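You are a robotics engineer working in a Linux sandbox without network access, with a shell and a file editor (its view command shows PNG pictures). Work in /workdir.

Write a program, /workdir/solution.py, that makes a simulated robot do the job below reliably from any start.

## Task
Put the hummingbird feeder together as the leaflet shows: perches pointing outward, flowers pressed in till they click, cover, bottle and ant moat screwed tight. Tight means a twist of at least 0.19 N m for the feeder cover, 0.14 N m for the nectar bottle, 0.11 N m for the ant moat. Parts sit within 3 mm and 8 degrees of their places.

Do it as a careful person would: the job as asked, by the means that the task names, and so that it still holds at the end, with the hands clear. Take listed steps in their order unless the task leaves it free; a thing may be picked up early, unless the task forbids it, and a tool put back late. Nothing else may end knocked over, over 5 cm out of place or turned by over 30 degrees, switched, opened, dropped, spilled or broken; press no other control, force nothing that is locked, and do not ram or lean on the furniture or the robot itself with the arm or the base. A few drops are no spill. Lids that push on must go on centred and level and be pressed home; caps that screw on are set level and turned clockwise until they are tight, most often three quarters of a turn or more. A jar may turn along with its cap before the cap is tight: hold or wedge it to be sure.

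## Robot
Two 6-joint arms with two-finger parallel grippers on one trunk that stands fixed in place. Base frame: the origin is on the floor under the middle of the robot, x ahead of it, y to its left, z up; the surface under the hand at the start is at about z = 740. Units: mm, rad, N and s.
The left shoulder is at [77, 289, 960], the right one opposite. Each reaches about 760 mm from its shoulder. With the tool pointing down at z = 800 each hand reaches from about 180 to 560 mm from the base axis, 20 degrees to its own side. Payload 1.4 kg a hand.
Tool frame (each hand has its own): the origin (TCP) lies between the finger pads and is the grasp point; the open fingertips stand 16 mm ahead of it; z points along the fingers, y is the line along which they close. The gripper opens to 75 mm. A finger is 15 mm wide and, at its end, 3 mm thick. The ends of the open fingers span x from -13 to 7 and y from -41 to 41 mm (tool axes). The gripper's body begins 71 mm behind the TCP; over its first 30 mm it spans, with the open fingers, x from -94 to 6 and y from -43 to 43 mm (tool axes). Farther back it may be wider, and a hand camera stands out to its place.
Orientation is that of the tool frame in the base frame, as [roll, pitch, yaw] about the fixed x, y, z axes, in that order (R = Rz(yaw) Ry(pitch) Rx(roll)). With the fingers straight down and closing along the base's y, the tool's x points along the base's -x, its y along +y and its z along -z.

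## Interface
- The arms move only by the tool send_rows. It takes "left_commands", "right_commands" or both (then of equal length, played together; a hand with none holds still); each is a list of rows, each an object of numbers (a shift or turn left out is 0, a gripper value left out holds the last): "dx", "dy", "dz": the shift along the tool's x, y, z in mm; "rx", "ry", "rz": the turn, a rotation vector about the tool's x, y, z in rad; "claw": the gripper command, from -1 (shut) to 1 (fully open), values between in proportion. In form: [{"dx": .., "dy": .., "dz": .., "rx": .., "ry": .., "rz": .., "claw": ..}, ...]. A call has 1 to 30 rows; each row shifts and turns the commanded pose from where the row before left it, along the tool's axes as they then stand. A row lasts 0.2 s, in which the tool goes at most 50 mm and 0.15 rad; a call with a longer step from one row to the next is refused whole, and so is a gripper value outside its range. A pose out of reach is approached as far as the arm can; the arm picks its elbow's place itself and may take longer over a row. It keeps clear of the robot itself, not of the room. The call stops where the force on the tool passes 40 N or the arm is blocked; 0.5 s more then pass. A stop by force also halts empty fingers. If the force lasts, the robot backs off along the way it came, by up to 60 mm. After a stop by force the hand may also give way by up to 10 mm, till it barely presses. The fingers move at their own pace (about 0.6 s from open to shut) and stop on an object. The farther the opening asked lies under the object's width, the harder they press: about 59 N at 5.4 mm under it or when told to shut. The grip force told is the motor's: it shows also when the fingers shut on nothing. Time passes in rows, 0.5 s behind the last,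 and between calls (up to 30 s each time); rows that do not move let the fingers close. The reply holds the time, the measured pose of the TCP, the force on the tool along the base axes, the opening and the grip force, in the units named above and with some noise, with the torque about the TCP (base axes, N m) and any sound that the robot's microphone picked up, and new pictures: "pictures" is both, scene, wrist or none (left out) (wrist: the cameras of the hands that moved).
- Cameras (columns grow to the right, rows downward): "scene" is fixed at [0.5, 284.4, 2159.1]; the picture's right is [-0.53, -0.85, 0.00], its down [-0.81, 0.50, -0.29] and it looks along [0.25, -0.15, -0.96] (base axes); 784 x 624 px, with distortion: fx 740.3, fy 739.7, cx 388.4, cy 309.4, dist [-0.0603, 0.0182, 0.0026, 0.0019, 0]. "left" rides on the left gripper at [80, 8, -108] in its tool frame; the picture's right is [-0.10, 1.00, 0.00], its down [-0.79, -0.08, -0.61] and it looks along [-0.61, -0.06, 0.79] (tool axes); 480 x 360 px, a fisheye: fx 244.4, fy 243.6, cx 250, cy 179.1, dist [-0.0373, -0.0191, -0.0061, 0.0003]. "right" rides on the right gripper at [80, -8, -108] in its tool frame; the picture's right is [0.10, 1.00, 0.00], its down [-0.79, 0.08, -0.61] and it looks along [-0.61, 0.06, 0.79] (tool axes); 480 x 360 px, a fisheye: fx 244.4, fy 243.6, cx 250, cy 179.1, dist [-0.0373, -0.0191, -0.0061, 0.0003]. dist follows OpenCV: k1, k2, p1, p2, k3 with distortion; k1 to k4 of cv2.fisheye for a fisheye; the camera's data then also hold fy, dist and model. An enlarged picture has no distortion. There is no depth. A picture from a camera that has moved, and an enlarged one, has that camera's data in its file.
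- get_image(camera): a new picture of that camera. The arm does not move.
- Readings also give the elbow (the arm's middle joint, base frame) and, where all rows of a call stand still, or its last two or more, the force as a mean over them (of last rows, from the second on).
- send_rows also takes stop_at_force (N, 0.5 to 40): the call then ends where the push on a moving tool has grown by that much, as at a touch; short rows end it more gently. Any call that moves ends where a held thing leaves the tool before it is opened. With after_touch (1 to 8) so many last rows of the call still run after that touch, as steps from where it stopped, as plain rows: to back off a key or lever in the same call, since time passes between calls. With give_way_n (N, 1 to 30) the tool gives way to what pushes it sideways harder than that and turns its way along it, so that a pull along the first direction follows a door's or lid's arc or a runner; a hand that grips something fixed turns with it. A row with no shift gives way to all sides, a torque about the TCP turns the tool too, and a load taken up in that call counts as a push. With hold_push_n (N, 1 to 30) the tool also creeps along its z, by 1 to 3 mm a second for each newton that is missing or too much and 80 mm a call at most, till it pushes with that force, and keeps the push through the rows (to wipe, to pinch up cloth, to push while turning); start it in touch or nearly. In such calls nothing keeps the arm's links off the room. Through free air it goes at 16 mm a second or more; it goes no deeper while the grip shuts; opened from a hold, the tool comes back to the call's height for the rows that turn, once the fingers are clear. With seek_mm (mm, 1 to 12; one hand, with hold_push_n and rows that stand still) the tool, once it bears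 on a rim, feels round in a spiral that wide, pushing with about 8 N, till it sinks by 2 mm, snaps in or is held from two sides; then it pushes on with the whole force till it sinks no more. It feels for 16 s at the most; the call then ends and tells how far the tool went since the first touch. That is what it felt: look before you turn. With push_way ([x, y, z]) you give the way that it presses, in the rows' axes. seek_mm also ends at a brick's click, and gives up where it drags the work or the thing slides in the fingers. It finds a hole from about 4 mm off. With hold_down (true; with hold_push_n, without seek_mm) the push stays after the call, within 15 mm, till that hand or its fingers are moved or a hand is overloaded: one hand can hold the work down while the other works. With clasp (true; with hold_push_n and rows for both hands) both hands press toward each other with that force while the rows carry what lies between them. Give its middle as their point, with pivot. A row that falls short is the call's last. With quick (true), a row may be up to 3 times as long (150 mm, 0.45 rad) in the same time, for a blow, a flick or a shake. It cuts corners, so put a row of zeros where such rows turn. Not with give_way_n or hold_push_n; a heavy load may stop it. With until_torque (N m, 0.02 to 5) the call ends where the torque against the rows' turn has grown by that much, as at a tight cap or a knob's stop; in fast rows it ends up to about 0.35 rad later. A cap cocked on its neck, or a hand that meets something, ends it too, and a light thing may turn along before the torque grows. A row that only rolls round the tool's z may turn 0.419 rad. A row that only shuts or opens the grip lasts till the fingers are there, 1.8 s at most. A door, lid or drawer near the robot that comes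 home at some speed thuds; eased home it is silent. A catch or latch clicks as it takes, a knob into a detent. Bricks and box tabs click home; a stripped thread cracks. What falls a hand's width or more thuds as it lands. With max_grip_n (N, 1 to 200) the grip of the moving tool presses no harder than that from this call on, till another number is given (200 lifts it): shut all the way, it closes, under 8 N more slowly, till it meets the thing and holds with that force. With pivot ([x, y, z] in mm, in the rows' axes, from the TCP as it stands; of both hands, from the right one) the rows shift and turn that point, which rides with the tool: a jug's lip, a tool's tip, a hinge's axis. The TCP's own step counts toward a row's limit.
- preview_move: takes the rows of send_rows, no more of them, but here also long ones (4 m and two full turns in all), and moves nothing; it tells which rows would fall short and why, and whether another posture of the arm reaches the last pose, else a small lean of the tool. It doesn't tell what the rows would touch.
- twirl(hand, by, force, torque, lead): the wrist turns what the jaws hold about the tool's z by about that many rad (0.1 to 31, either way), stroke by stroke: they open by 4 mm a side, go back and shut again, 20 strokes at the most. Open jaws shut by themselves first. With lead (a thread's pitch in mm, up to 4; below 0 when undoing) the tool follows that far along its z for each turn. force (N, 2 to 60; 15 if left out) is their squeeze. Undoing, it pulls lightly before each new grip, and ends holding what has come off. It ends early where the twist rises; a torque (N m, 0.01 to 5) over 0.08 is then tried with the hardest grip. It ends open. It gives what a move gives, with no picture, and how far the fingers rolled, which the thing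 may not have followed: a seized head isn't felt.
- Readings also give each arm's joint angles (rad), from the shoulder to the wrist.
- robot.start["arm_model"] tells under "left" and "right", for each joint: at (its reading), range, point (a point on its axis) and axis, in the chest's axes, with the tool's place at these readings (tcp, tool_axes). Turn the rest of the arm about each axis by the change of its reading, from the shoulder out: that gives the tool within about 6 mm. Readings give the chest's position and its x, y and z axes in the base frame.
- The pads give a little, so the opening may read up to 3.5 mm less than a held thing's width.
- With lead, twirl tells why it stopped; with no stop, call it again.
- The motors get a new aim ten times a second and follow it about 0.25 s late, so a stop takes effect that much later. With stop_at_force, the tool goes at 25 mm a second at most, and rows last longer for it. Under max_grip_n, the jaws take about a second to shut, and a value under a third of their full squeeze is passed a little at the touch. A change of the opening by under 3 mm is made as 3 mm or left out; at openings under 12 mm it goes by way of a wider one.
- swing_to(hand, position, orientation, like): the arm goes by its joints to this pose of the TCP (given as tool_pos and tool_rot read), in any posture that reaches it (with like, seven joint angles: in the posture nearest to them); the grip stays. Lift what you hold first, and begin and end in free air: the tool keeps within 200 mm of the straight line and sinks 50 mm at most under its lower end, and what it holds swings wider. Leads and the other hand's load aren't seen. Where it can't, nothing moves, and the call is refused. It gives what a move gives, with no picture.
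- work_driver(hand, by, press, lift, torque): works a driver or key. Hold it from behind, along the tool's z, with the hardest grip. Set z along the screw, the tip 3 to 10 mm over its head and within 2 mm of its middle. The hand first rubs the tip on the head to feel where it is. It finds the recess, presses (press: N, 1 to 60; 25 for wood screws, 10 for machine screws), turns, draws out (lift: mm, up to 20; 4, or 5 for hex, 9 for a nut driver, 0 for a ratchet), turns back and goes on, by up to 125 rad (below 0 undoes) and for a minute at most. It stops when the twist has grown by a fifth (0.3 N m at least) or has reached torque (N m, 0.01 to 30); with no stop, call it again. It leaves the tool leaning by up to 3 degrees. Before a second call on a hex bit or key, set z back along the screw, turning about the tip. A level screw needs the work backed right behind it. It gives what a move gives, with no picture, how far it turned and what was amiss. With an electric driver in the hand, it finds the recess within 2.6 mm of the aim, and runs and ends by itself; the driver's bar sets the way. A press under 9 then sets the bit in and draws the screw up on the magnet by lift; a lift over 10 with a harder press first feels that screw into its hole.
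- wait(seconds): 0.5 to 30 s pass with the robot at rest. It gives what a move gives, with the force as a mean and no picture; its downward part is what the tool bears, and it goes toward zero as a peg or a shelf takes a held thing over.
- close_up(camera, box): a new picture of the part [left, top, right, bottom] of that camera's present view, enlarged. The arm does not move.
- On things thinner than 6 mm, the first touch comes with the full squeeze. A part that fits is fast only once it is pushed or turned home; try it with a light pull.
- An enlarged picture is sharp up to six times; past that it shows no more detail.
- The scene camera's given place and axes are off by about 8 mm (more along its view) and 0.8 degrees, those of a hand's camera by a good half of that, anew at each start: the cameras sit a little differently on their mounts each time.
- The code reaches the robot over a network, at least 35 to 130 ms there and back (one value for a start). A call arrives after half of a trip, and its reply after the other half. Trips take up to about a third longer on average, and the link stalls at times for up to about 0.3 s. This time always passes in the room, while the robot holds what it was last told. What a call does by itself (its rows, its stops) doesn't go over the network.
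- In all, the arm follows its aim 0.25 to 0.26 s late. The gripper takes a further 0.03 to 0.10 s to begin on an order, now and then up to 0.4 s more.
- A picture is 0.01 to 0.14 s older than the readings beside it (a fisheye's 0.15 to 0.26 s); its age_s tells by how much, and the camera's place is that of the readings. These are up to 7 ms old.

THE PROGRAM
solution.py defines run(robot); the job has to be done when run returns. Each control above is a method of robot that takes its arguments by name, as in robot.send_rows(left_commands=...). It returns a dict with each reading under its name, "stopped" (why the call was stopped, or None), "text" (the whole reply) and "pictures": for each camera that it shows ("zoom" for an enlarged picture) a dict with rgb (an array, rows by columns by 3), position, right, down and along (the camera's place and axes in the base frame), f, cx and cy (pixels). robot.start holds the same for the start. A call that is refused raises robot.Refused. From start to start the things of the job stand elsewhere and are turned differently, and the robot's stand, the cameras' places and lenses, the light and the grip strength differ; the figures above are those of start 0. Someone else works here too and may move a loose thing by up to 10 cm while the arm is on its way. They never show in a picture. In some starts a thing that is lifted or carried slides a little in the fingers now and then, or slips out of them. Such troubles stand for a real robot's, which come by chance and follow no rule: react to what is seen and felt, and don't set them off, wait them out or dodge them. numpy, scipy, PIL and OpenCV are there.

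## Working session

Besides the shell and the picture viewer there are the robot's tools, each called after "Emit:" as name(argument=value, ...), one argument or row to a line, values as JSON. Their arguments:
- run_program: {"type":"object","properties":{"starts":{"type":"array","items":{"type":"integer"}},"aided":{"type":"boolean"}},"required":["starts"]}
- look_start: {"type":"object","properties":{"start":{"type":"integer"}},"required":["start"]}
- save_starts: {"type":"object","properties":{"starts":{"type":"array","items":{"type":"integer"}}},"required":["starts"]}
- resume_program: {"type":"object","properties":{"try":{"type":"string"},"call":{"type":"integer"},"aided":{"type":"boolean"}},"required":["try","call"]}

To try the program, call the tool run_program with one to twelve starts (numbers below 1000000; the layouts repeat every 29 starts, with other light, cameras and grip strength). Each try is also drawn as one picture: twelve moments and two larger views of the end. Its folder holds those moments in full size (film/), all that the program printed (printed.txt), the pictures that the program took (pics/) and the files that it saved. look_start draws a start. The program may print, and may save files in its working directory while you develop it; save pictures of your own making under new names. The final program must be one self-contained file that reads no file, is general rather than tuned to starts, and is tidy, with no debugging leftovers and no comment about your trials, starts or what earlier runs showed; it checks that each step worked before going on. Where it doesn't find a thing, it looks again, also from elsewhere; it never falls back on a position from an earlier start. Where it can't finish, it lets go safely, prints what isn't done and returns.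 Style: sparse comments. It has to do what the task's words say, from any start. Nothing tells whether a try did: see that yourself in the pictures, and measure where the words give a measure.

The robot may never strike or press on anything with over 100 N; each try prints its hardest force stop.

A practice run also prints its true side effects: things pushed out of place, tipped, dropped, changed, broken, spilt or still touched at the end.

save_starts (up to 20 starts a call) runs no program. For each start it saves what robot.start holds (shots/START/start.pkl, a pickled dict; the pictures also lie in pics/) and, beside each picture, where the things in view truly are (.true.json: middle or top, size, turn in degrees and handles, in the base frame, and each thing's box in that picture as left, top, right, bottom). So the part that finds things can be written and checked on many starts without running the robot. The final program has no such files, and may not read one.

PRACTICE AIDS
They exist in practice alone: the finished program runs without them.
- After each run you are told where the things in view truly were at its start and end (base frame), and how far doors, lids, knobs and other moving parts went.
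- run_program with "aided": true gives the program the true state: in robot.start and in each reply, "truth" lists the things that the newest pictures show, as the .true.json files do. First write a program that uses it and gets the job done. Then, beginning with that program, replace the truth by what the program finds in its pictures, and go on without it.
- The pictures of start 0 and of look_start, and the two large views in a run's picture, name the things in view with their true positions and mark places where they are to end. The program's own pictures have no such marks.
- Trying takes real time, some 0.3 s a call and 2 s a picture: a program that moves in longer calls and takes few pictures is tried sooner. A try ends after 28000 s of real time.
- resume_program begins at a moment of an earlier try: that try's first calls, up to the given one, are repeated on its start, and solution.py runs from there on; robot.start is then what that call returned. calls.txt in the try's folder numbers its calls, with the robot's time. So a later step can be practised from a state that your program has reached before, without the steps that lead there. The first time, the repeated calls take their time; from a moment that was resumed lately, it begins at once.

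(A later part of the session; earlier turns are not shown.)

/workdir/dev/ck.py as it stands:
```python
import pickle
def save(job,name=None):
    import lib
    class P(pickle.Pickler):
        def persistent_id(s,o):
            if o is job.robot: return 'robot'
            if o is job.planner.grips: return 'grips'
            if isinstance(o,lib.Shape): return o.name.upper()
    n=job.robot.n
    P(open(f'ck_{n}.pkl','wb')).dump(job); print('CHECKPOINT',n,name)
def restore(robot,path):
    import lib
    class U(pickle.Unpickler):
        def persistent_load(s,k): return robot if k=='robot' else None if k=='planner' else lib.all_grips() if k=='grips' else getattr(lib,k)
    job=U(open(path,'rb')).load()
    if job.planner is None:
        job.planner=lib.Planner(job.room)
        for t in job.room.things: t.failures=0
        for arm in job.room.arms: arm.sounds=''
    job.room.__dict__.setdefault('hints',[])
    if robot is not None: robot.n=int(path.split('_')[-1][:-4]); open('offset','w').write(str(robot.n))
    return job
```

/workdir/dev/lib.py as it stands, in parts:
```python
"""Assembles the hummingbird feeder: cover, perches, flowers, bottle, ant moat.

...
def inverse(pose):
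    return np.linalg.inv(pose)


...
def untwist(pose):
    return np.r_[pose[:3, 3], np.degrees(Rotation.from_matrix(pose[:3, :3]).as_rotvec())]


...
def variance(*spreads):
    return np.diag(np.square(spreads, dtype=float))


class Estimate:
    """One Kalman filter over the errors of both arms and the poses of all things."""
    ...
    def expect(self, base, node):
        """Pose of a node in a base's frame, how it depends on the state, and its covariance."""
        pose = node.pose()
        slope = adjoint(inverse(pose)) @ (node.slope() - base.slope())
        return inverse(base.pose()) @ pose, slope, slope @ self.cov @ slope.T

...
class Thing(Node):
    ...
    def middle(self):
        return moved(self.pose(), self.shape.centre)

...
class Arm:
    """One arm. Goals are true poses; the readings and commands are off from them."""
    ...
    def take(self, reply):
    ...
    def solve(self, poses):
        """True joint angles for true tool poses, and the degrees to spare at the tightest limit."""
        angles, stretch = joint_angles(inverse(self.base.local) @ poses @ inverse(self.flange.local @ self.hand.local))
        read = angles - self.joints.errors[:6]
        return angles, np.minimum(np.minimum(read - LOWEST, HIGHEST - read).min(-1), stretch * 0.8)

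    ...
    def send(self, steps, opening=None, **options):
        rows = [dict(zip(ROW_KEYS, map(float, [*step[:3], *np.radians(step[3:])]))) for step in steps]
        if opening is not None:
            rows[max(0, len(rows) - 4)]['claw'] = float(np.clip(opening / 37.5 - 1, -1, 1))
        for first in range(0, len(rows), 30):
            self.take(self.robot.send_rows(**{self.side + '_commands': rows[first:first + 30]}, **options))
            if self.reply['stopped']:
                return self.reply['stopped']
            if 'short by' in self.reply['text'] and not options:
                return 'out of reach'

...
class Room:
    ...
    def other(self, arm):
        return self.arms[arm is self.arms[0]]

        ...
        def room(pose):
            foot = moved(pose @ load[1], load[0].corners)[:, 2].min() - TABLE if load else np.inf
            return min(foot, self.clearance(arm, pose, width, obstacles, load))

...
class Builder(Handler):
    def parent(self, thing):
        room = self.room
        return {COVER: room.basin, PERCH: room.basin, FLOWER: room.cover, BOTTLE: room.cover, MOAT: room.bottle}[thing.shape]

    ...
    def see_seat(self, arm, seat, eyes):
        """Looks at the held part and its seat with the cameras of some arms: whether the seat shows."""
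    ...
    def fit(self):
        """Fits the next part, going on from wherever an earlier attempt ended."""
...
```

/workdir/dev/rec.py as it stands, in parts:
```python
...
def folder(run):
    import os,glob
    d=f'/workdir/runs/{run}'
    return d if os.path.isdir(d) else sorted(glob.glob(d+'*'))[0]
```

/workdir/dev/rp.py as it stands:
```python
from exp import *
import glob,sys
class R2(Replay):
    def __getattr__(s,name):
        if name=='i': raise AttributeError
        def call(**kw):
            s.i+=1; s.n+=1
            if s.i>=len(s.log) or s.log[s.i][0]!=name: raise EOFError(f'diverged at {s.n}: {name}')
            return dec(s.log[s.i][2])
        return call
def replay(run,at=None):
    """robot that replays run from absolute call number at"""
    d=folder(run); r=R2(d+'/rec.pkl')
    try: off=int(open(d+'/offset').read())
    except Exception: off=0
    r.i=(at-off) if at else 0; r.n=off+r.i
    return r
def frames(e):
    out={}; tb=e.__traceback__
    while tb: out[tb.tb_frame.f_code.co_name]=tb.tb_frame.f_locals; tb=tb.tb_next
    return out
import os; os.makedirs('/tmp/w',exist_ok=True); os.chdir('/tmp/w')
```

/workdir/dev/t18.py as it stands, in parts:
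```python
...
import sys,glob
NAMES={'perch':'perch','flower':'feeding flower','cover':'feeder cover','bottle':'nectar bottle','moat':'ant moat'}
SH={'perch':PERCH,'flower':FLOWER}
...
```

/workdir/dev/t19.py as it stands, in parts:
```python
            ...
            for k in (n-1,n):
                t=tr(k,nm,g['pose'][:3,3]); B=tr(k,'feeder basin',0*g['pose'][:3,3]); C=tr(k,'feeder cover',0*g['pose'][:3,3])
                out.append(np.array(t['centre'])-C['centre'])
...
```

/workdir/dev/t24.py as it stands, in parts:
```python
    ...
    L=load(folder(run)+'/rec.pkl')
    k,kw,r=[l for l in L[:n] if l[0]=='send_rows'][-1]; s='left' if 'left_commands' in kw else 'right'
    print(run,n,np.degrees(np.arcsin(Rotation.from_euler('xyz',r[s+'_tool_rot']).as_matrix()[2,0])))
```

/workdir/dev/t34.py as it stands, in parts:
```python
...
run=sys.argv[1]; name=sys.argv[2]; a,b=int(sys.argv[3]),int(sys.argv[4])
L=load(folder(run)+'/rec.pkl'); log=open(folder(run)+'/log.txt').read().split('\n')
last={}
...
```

```bash
cd /workdir/dev; export OMP_NUM_THREADS=1; cat > t35.py <<'E'
# replay the helper phase of a 047 run with other weights
import sys,importlib.util
sp=importlib.util.spec_from_file_location('lib','/tmp/v047/lib.py'); lib=importlib.util.module_from_spec(sp); sys.modules['lib']=lib; sp.loader.exec_module(lib)
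from rp import *
import io,re
run,n0,end,factor=sys.argv[1],int(sys.argv[2]),int(sys.argv[3]),float(sys.argv[4])
robot=replay(run,n0); job=ck.restore(None,folder(run)+f'/ck_{n0}.pkl'); room=job.room
job.robot=room.robot=robot
for a in room.arms: a.robot=robot
log=open(folder(run)+'/log.txt').read().split('\n')
overs=[int(l.split()[1]) for l in log if l.strip().startswith('over')]; downs=[int(l.split()[1]) for l in log if l.strip().startswith('down')]
def send(self,steps,opening=None,**o):
    while robot.log[robot.i+1][0]=='send_rows':
        side='left' if 'left_commands' in robot.log[robot.i+1][1] else 'right'
        room.arms[side=='right'].take(robot.send_rows())
def weigh(self, camera, thing, match):
        expected, slope, spread = self.expect(camera, thing)
        helper=camera.arm and room.other(camera.arm).load
        k=(0.003 if thing.shape.radius > 50 else 0.01)
        if helper and thing.shape not in lib.FLAT and factor: k=factor
        sight = k * (1 if camera.arm else 4) * inverse(match.pose)[:3, 3]
        floor = variance(0.1, 0.1, 0.1, 0.15, 0.15, 0.15)
        floor[:3, :3] += np.outer(sight, sight)
        soften = np.linalg.inv(np.eye(6) + match.info @ floor)
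        info = soften @ match.info
        evidence = soften @ (match.info @ untwist(inverse(expected) @ match.pose) - match.pull)
        surprise = evidence @ np.linalg.solve(info + info @ spread @ info + 1e-4 * np.eye(6), evidence)
        return (slope, info, evidence), surprise
lib.Estimate.weigh=weigh
out=sys.stdout
def report(arm,tag):
    t=arm.load; T={q['name']:q for k in range(robot.i-4,robot.i+1) for q in robot.log[k][2].get('truth') or []}
    name,base=('ant moat','nectar bottle') if t is room.moat else ('nectar bottle','feeder cover')
    if name in T and base in T:
        d=np.array(T[name]['centre'])-T[base]['centre']; e=t.middle()-job.parent(t).middle()
        print(tag,robot.n,'err',(e-d)[:2].round(1),end=' | ',file=out)
def line_up(self,arm,seat,height,eyes):
    lib.Arm.send=send
    report(arm,'watched')
    self.sight(arm,arm.load)
    while robot.n<end:
        self.see_seat(arm,seat,eyes)
        if robot.n+1 in downs: report(arm,'down'); send(arm,[]); self.sight(arm,arm.load)
        else: send(arm,[])
    raise EOFError
lib.Builder.line_up=line_up
_w=lib.Builder.watch
def watch(self,*a):
    lib.Arm.send=send; return _w(self,*a)
lib.Builder.watch=watch
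with contextlib.redirect_stdout(io.StringIO()):
    try: job.fit()
    except EOFError as e: print(e,file=out)
E
for f in 0 0.05; do python t35.py 047_start28 733 890 $f; python t35.py 047_start7 780 915 $f; python t35.py 047_start26 624 780 $f; done 2>&1 | tail -12
```

```text
watched 755 err [-0.4 -1.1] | down 775 err [-1.7 -3.2] | down 802 err [-1.7 -1.4] | down 821 err [-1.2 -1.3] | down 840 err [-1.  -1.2] | down 867 err [-0.9 -1.9] | down 886 err [-0.4 -1.5] | 
watched 799 err [ 0.2 -0.2] | down 823 err [-1.1 -1.9] | down 842 err [-1.4 -1.2] | down 885 err [-1.1 -1.2] | down 912 err [0.  0.9] | 
watched 646 err [-2.1  2.7] | down 686 err [ 4.  -5.5] | down 705 err [ 4.4 -7.2] | down 732 err [ 4.3 -6.2] | down 755 err [ 4.7 -7.8] | down 778 err [ 5.6 -8. ] | 
watched 755 err [ 0.1 -0.1] | down 775 err [-1.6 -3.1] | down 802 err [-0.   1.9] | down 821 err [-0.5  0.2] | down 840 err [-0.8 -0.5] | down 867 err [0.6 1.1] | down 886 err [0.6 0.7] | 
watched 799 err [0.6 0.9] | down 823 err [-0.4  0.1] | down 842 err [-0.9  0.1] | down 885 err [-0.6  0.3] | down 912 err [0.6 2.5] | 
watched 646 err [-2.4  3.2] | down 686 err [ 3.  -4.5] | down 705 err [ 4.1 -6.9] | down 732 err [ 4.7 -7.1] | down 755 err [ 4.5 -7.6] | down 778 err [ 5.8 -8.5] | 
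```

```bash
cd /workdir/dev; ls; wc -l src/*; cat src/a_geometry.py | head -150
```

```text
__pycache__
a.txt
b.txt
b15
ba.py
base.py
build.py
cal10.pkl
cal18.pkl
cal2.pkl
cal8.pkl
calls.py
ck.py
cur.py
cur_perch.py
dump.py
dv.py
ed.py
ev.py
exp.py
fake.py
final.py
fit0.py
g1.py
g2.py
g3.py
g4.py
g4b.py
lg
lib.py
mont.py
obs.pkl
rec.py
rp.py
seg
sfit.py
sfit2.py
sm.py
src
stub.py
t1.py
t10.py
t11.py
t12.py
t13.py
t14.py
t15.py
t16.py
t17.py
t18.py
t19.py
t2.py
t20.py
t21.py
t22.py
t23.py
t24.py
t25.py
t26.py
t27.py
t28.py
t29.py
t3.py
t30.py
t31.py
t32.py
t33.py
t34.py
t35.py
t4.py
t5.py
t6.py
t7.py
t8.py
t9.py
tn.py
tr.py
truth.py
v1.py
   156 src/a_geometry.py
   155 src/b_shapes.py
   254 src/c_vision.py
   132 src/d_estimate.py
   132 src/e_arm.py
   432 src/f_room.py
   265 src/g_plan.py
   308 src/h_job.py
   459 src/i_feeder.py
  2293 total
"""Assembles the hummingbird feeder: cover, perches, flowers, bottle, ant moat.

Lengths are in mm and angles in degrees; poses are 4 x 4 matrices.
"""
import contextlib
import copy
import functools
import itertools
import ck  # DEV

import cv2
import numpy as np
from scipy.ndimage import map_coordinates
from scipy.spatial import ConvexHull, cKDTree
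from scipy.spatial.transform import Rotation

TABLE = 740.0
SIDE = {'left': 1.0, 'right': -1.0}
X, Y, Z = range(3)
FIFTHS = np.arange(5) * 72.0


class Setback(Exception):
    """A step went wrong, but may be tried again."""


class NoWay(Setback):
    """No path for an arm was found; it has not moved."""


class Unfinished(Exception):
    """The job cannot go on."""


# ---------------------------------------------------------------- geometry

def norm(v):
    return np.linalg.norm(v, axis=-1)


def unit(v):
    return v / np.maximum(norm(v), 1e-9)[..., None]


def frame(rotation=np.eye(3), place=(0, 0, 0)):
    pose = np.eye(4)
    pose[:3, :3], pose[:3, 3] = rotation, place
    return pose


def shift(x=0.0, y=0.0, z=0.0):
    return frame(place=(x, y, z))


def turn(axis, angle):
    angle = np.radians(angle)
    pose = np.tile(np.eye(4), np.shape(angle) + (1, 1))
    a, b = (axis + 1) % 3, (axis + 2) % 3
    pose[..., a, a] = pose[..., b, b] = np.cos(angle)
    pose[..., b, a] = np.sin(angle)
    pose[..., a, b] = -np.sin(angle)
    return pose


def inverse(pose):
    return np.linalg.inv(pose)


def moved(pose, points):
    return np.asarray(points, float) @ pose[:3, :3].T + pose[:3, 3]


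def twist(step):
    return frame(cv2.Rodrigues(np.radians(np.array(step[3:], float)))[0], step[:3])


def untwist(pose):
    return np.r_[pose[:3, 3], np.degrees(Rotation.from_matrix(pose[:3, :3]).as_rotvec())]


def gap(a, b):
    """Distance and angle between two poses."""
    step = untwist(inverse(a) @ b)
    return norm(step[:3]), norm(step[3:])


def alike(a, b, distance=12, angle=14):
    return all(np.less(gap(a, b), (distance, angle)))


def adjoint(pose):
    rotation = pose[:3, :3]
    lever = np.radians(np.cross(pose[:3, 3], rotation.T).T)
    return np.block([[rotation, lever], [np.zeros((3, 3)), rotation]])


def tilt(pose):
    return np.degrees(np.arccos(np.clip(pose[..., 2, 2], -1, 1)))


def levelled(pose):
    """The pose with its z axis set upright by the least turn."""
    axis = unit(np.cross(pose[:3, 2], (0, 0, 1.0)))
    return frame(twist(np.r_[0, 0, 0, axis * tilt(pose)])[:3, :3] @ pose[:3, :3], pose[:3, 3])


def pointing_down(place, yaw=0.0, lean=0.0, roll=0.0):
    """Tool pose with the fingers down, leaning by lean towards the heading yaw."""
    return shift(*place) @ turn(Z, yaw) @ turn(Y, 180 - lean) @ turn(Z, roll)


# -------------------------------------------------------------- kinematics

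JOINTS = ((Z, (0, 0, 0)), (Y, (20, 0, 0)), (Y, (0, 0, 264)),
          (Y, (-60, 0, 245)), (X, (0, 0, 74)), (Z, (0, 0, 35.3)))
FLANGE = shift(44, 0, 131)
LOWEST = np.array([-148.0, -28, 17, -88, -88, -118])
HIGHEST = np.array([148.0, 118, 175, 88, 88, 118])
MASSES = ((1, 1.2, (0, 0, 132)), (2, 1.0, (-50, 0, 125)), (3, 0.45, (0, 0, 60)),
          (4, 0.4, (0, 0, 20)), (5, 0.75, (5, 0, 40)))


def links(angles):
    """Frames of the six joints and the tool, in the shoulder's frame."""
    pose, frames = np.eye(4), []
    for (axis, offset), angle in zip(JOINTS, np.moveaxis(angles, -1, 0)):
        pose = pose @ shift(*offset) @ turn(axis, angle)
        frames.append(pose)
    return frames + [pose @ FLANGE]


def joint_angles(pose):
    """Angles that reach tool poses in the shoulder's frame, and the stretch to spare."""
    wrist = pose[..., :3, 3] - 44 * pose[..., :3, 0] - 166.3 * pose[..., :3, 2]
    swing = np.degrees(np.arctan2(wrist[..., 1], wrist[..., 0]))
    hand = turn(Z, -swing) @ pose
    pitch = np.arctan2(hand[..., 0, 2], hand[..., 2, 2]) % (2 * np.pi)
    out = norm(wrist[..., :2]) - 20 - 74 * np.sin(pitch)
    up = wrist[..., 2] - 74 * np.cos(pitch)
    upper, fore = 264.0, np.hypot(60, 245)
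    bend = np.arccos(np.clip((out ** 2 + up ** 2 - upper ** 2 - fore ** 2) / (2 * upper * fore), -1, 1))
    lift = np.arctan2(out, up) - np.arctan2(fore * np.sin(bend), upper + fore * np.cos(bend))
    elbow = bend + np.arctan2(60, 245)
    rest = np.degrees([lift, elbow, pitch - lift - elbow, -np.arcsin(np.clip(hand[..., 1, 2], -1, 1)),
                       np.arctan2(hand[..., 1, 0], hand[..., 1, 1])])
    return np.stack([swing, *rest], -1), upper + fore - np.hypot(out, up)


def weight_torques(angles):
    frames, torques = links(angles), np.zeros(6)
```

```bash
cd /workdir/dev; cat src/d_estimate.py src/e_arm.py
```

```text
# -------------------------------------------------------------- estimation

def variance(*spreads):
    return np.diag(np.square(spreads, dtype=float))


class Estimate:
    """One Kalman filter over the errors of both arms and the poses of all things."""

    def __init__(self):
        self.nodes, self.cov = [], np.zeros((0, 0))

    def enrol(self, node, spread):
        self.nodes.append(node)
        self.cov = np.pad(self.cov, (0, len(spread)))
        node.slot = slice(len(self.cov) - len(spread), len(self.cov))
        self.loosen(node, spread)

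    def loosen(self, node, spread, keep=1.0):
        self.cov[node.slot] *= keep
        self.cov[:, node.slot] *= keep
        self.cov[node.slot, node.slot] += spread

    def expect(self, base, node):
        """Pose of a node in a base's frame, how it depends on the state, and its covariance."""
        pose = node.pose()
        slope = adjoint(inverse(pose)) @ (node.slope() - base.slope())
        return inverse(base.pose()) @ pose, slope, slope @ self.cov @ slope.T

    def update(self, slope, info, evidence):
        reach = self.cov @ slope.T
        gain = reach @ np.linalg.inv(np.eye(6) + info @ slope @ reach)
        self.cov -= gain @ info @ reach.T
        self.cov = (self.cov + self.cov.T) / 2
        step = gain @ evidence
        for node in self.nodes:
            node.correct(step[node.slot])

    def ground(self, thing, height, spread):
        """Tells that a thing's lowest point lies at about this height."""
        foot = thing.corners()[thing.corners()[:, 2].argmin()]
        info = np.diag([0, 0, spread ** -2, 0, 0, 0])
        self.update(adjoint(shift(*-foot)) @ thing.slope(), info, info[2] * (height - foot[2]))

    def weigh(self, camera, thing, match):
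        """What a match says beyond the expected pose, and how surprising that is."""
        expected, slope, spread = self.expect(camera, thing)
        sight = (0.003 if thing.shape.radius > 50 else 0.01) * (1 if camera.arm else 4) * inverse(match.pose)[:3, 3]
        floor = variance(0.1, 0.1, 0.1, 0.15, 0.15, 0.15)
        floor[:3, :3] += np.outer(sight, sight)
        soften = np.linalg.inv(np.eye(6) + match.info @ floor)
        info = soften @ match.info
        evidence = soften @ (match.info @ untwist(inverse(expected) @ match.pose) - match.pull)
        surprise = evidence @ np.linalg.solve(info + info @ spread @ info + 1e-4 * np.eye(6), evidence)
        return (slope, info, evidence), surprise


class Node:
    """A frame that hangs on a parent, or on the room."""

    def __init__(self, estimate, parent, local, spread):
        self.estimate, self.parent, self.local = estimate, parent, local
        estimate.enrol(self, spread)

    def pose(self):
        return self.parent.pose() @ self.local if self.parent else self.local

    def slope(self):
        slope = self.parent.slope() if self.parent else np.zeros((6, len(self.estimate.cov)))
        slope[:, self.slot] += adjoint(self.pose()) @ self.freedom()
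        return slope

    def freedom(self):
        return np.eye(6)

    def correct(self, step):
        self.local = self.local @ twist(step)

    def hang(self, parent, pose, spread):
        self.parent, self.local = parent, inverse(parent.pose()) @ pose if parent else pose
        self.estimate.loosen(self, spread, keep=0.0)


class Joints(Node):
    """The arm's chain: each joint has an offset and sags under gravity, but the first trails by its play instead."""

    def __init__(self, estimate, parent):
        super().__init__(estimate, parent, np.eye(4), variance(1, 1, 1, 2.5, 2.5, 2.5, 0.05, 0.03, 0.15, 0.2, 0.25, 0.1))
        self.errors = np.array([0, 0, 0, 0, 0, 0, 0.15, 0.04, 0.08, 0.45, 0.14, 0.0])
        self.read, self.trail = np.zeros(6), 0.0

    def loads(self, read):
        return np.r_[self.trail, weight_torques(read)[1:]]

    def error(self, read):
        return self.errors[:6] + self.errors[6:] * self.loads(read)

    def swing(self, angles):
        for step in np.diff(angles):
            self.trail = np.clip(self.trail - step / 0.35, -1, 1)

    def note(self, read):
        self.read, self.torques = read, self.loads(read)
        self.correct(0)

    def correct(self, step):
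        self.errors += step
        self.frames = links(self.read + self.errors[:6] + self.errors[6:] * self.torques)
        self.local = self.frames[-1]

    def freedom(self):
        back = inverse(self.local)
        axes = np.array([adjoint(back @ link)[:, 3 + axis] for link, (axis, _) in zip(self.frames, JOINTS)]).T
        return np.c_[axes, axes * self.torques]


class Camera(Node):
    def __init__(self, estimate, name, data, parent, local, spread):
        super().__init__(estimate, parent, local, spread)
        self.name, self.lens, self.balance, self.arm = name, Lens(data), white_balance(data['rgb']), None


class Thing(Node):
    def __init__(self, estimate, shape):
        super().__init__(estimate, None, np.eye(4), np.eye(6))
        self.shape, self.known, self.fitted, self.failures = shape, False, False, 0

    def middle(self):
        return moved(self.pose(), self.shape.centre)

    def corners(self):
        return moved(self.pose(), self.shape.corners)
# -------------------------------------------------------------------- arms

WOBBLE = variance(0.6, 0.6, 0.6, 0.12, 0.12, 0.12)
RUN_UP = np.array([0.95, 0.8, 0.9, 1.5, 1.0, 2.0])
ROW_KEYS = ('dx', 'dy', 'dz', 'rx', 'ry', 'rz')


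class Arm:
    """One arm. Goals are true poses; the readings and commands are off from them."""

    def __init__(self, robot, side, estimate):
        self.robot, self.side, self.estimate = robot, side, estimate
        self.shoulder = shift(60, 300 * SIDE[side], 960)
        self.base = Node(estimate, None, self.shoulder, variance(5, 4, 5, 0.4, 0.7, 0.3))
        self.joints = Joints(estimate, self.base)
        self.flange = Node(estimate, self.joints, np.eye(4), variance(1.5, 1, 1.5, 0.3, 0.3, 0.3))
        self.hand = Node(estimate, self.flange, np.eye(4), WOBBLE)
        data = robot.start['pictures'][side]
        self.camera = Camera(estimate, side, data, self.hand, MOUNT[side], np.zeros((6, 6)))
        self.camera.arm = self
        self.reading = self.load = self.hold = None
        self.sounds = ''
        self.take(robot.start)

    def take(self, reply):
        self.reply, self.opening = reply, reply[self.side + '_gripper_width']
        self.sounds += ''.join(line for line in reply['text'].splitlines() if line.startswith('heard'))
        rotation = Rotation.from_euler('xyz', reply[self.side + '_tool_rot']).as_matrix()
        reading = frame(rotation, reply[self.side + '_tool_pos'])
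        if self.reading is not None:
            distance, angle = gap(self.reading, reading)
            keep = np.exp(-distance / 400 - angle / 60 - 0.15)
            self.hand.local = twist(untwist(self.hand.local) * keep)
            self.estimate.loosen(self.hand, WOBBLE * (1 - keep ** 2), keep)
        self.reading = reading
        self.joints.note(joint_angles(inverse(self.shoulder) @ reading)[0])

    def pose(self):
        return self.hand.pose()

    def solve(self, poses):
        """True joint angles for true tool poses, and the degrees to spare at the tightest limit."""
        angles, stretch = joint_angles(inverse(self.base.local) @ poses @ inverse(self.flange.local @ self.hand.local))
        read = angles - self.joints.errors[:6]
        return angles, np.minimum(np.minimum(read - LOWEST, HIGHEST - read).min(-1), stretch * 0.8)

    def true_pose(self, angles):
        return self.base.local @ links(angles)[-1] @ self.flange.local @ self.hand.local

    def to_reading(self, pose):
        angles = self.solve(pose)[0]
        return self.shoulder @ links(angles - self.joints.error(angles - self.joints.error(angles)))[-1]

    def send(self, steps, opening=None, **options):
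        rows = [dict(zip(ROW_KEYS, map(float, [*step[:3], *np.radians(step[3:])]))) for step in steps]
        if opening is not None:
            rows[max(0, len(rows) - 4)]['claw'] = float(np.clip(opening / 37.5 - 1, -1, 1))
        for first in range(0, len(rows), 30):
            self.take(self.robot.send_rows(**{self.side + '_commands': rows[first:first + 30]}, **options))
            if self.reply['stopped']:
                return self.reply['stopped']
            if 'short by' in self.reply['text'] and not options:
                return 'out of reach'

    def follow(self, path, opening=None, rest=3, **options):
        self.joints.swing(self.solve(np.array([self.pose(), *path]))[0][:, 0])
        readings = [self.reading] + [self.to_reading(pose) for pose in path]
        steps = [untwist(inverse(a) @ b) for a, b in zip(readings, readings[1:])]
        return self.send(steps + [np.zeros(6)] * rest, opening, **options)

    def straight(self, goal, pace=15.0):
        start = self.pose()
        step = untwist(inverse(start) @ goal)
        count = int(max(norm(step[:3]) / pace, norm(step[3:]) / 5)) + 1
        return [start @ twist(step * (i + 1) / count) for i in range(count)]

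    def line(self, goal, pace=15.0, **options):
        return self.follow(self.straight(goal, pace), **options)

    def go(self, path, opening=None, **options):
        stopped = self.follow(path, opening, **options)
        if stopped:
            raise Setback(f'the {self.side} arm was stopped: {stopped}')

    def approach(self, goal, start, within=0.8, tries=4, aim=None):
        """Comes to a pose from start and tells by how much it missed; aim looks and renews the goal.

        Friction leaves the same error after the same run-up, so another run makes up for it.
        """
        first, end = goal, self.solve(goal)[0]
        lead = self.solve(start)[0] - end
        signs = np.array(list(itertools.product((-1, 1), repeat=6)))
        leads = np.where(abs(lead) < RUN_UP, np.where(abs(lead) < RUN_UP / 4, signs, np.sign(lead)) * RUN_UP, lead)
        lead = leads[norm(self.true_pose(end + leads)[:, :3, 3] - start[:3, 3]).argmin()]
        limits, miss = np.array([LOWEST + 0.7, HIGHEST - 0.7]) + self.joints.error(end), np.zeros(6)
        for count in range(tries):
            end = self.solve(goal @ twist(miss * (0.1 if count < 3 and norm(miss[:3]) > 2 else 0.5)))[0]
            run = list(self.true_pose(np.clip(end + np.outer([1, 1, 0.7, 0.4, 0.15, 0], lead), *limits)))
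            self.go(self.straight(run[0]) + run[1:], rest=2)
            if self.lift() > 14:
                raise Setback(f'the {self.side} hand met something')
            goal = aim() if aim else goal
            miss = untwist(inverse(goal) @ self.pose())
            off = norm(goal[:3, :3] @ miss[:3] * (1, 1, 0.5))
            if off < within * (1 + 0.15 * count) and norm(miss[3:]) < 1.5 or not alike(first, goal):
                break
        return max(norm(miss[:3]), norm(miss[3:]) / 2)

    def lift(self):
        """The upward force on the tool."""
        return self.reply[self.side + '_wrist_force'][2]

    def down(self):
        """The way to command, in the tool's axes, that truly leads down."""
        way = (inverse(self.reading) @ self.to_reading(shift(z=-10) @ self.pose()))[:3, 3]
        return [float(v) for v in unit(way)]

    def push(self, force, rows=6, **options):
        return self.send([np.zeros(6)] * rows, hold_push_n=force, push_way=self.down(), **options)

    def grip(self, opening, force=200):
        self.send([np.zeros(6)], opening, max_grip_n=force)

    def holds(self):
        return abs(self.opening - self.hold.width) < 4.5

    def body(self, angles=None):
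        """Centres of 45 mm balls that fill the arm from the elbow to the wrist."""
        frames = self.joints.frames if angles is None else links(angles)
        spine = np.array([frames[1][:3, 3], frames[2][:3, 3], moved(frames[2], (-60, 0, 60)),
                          frames[3][:3, 3], frames[4][:3, 3]])
        return moved(self.base.local, np.linspace(spine[:-1], spine[1:], 6)[1:].reshape(-1, 3))
```

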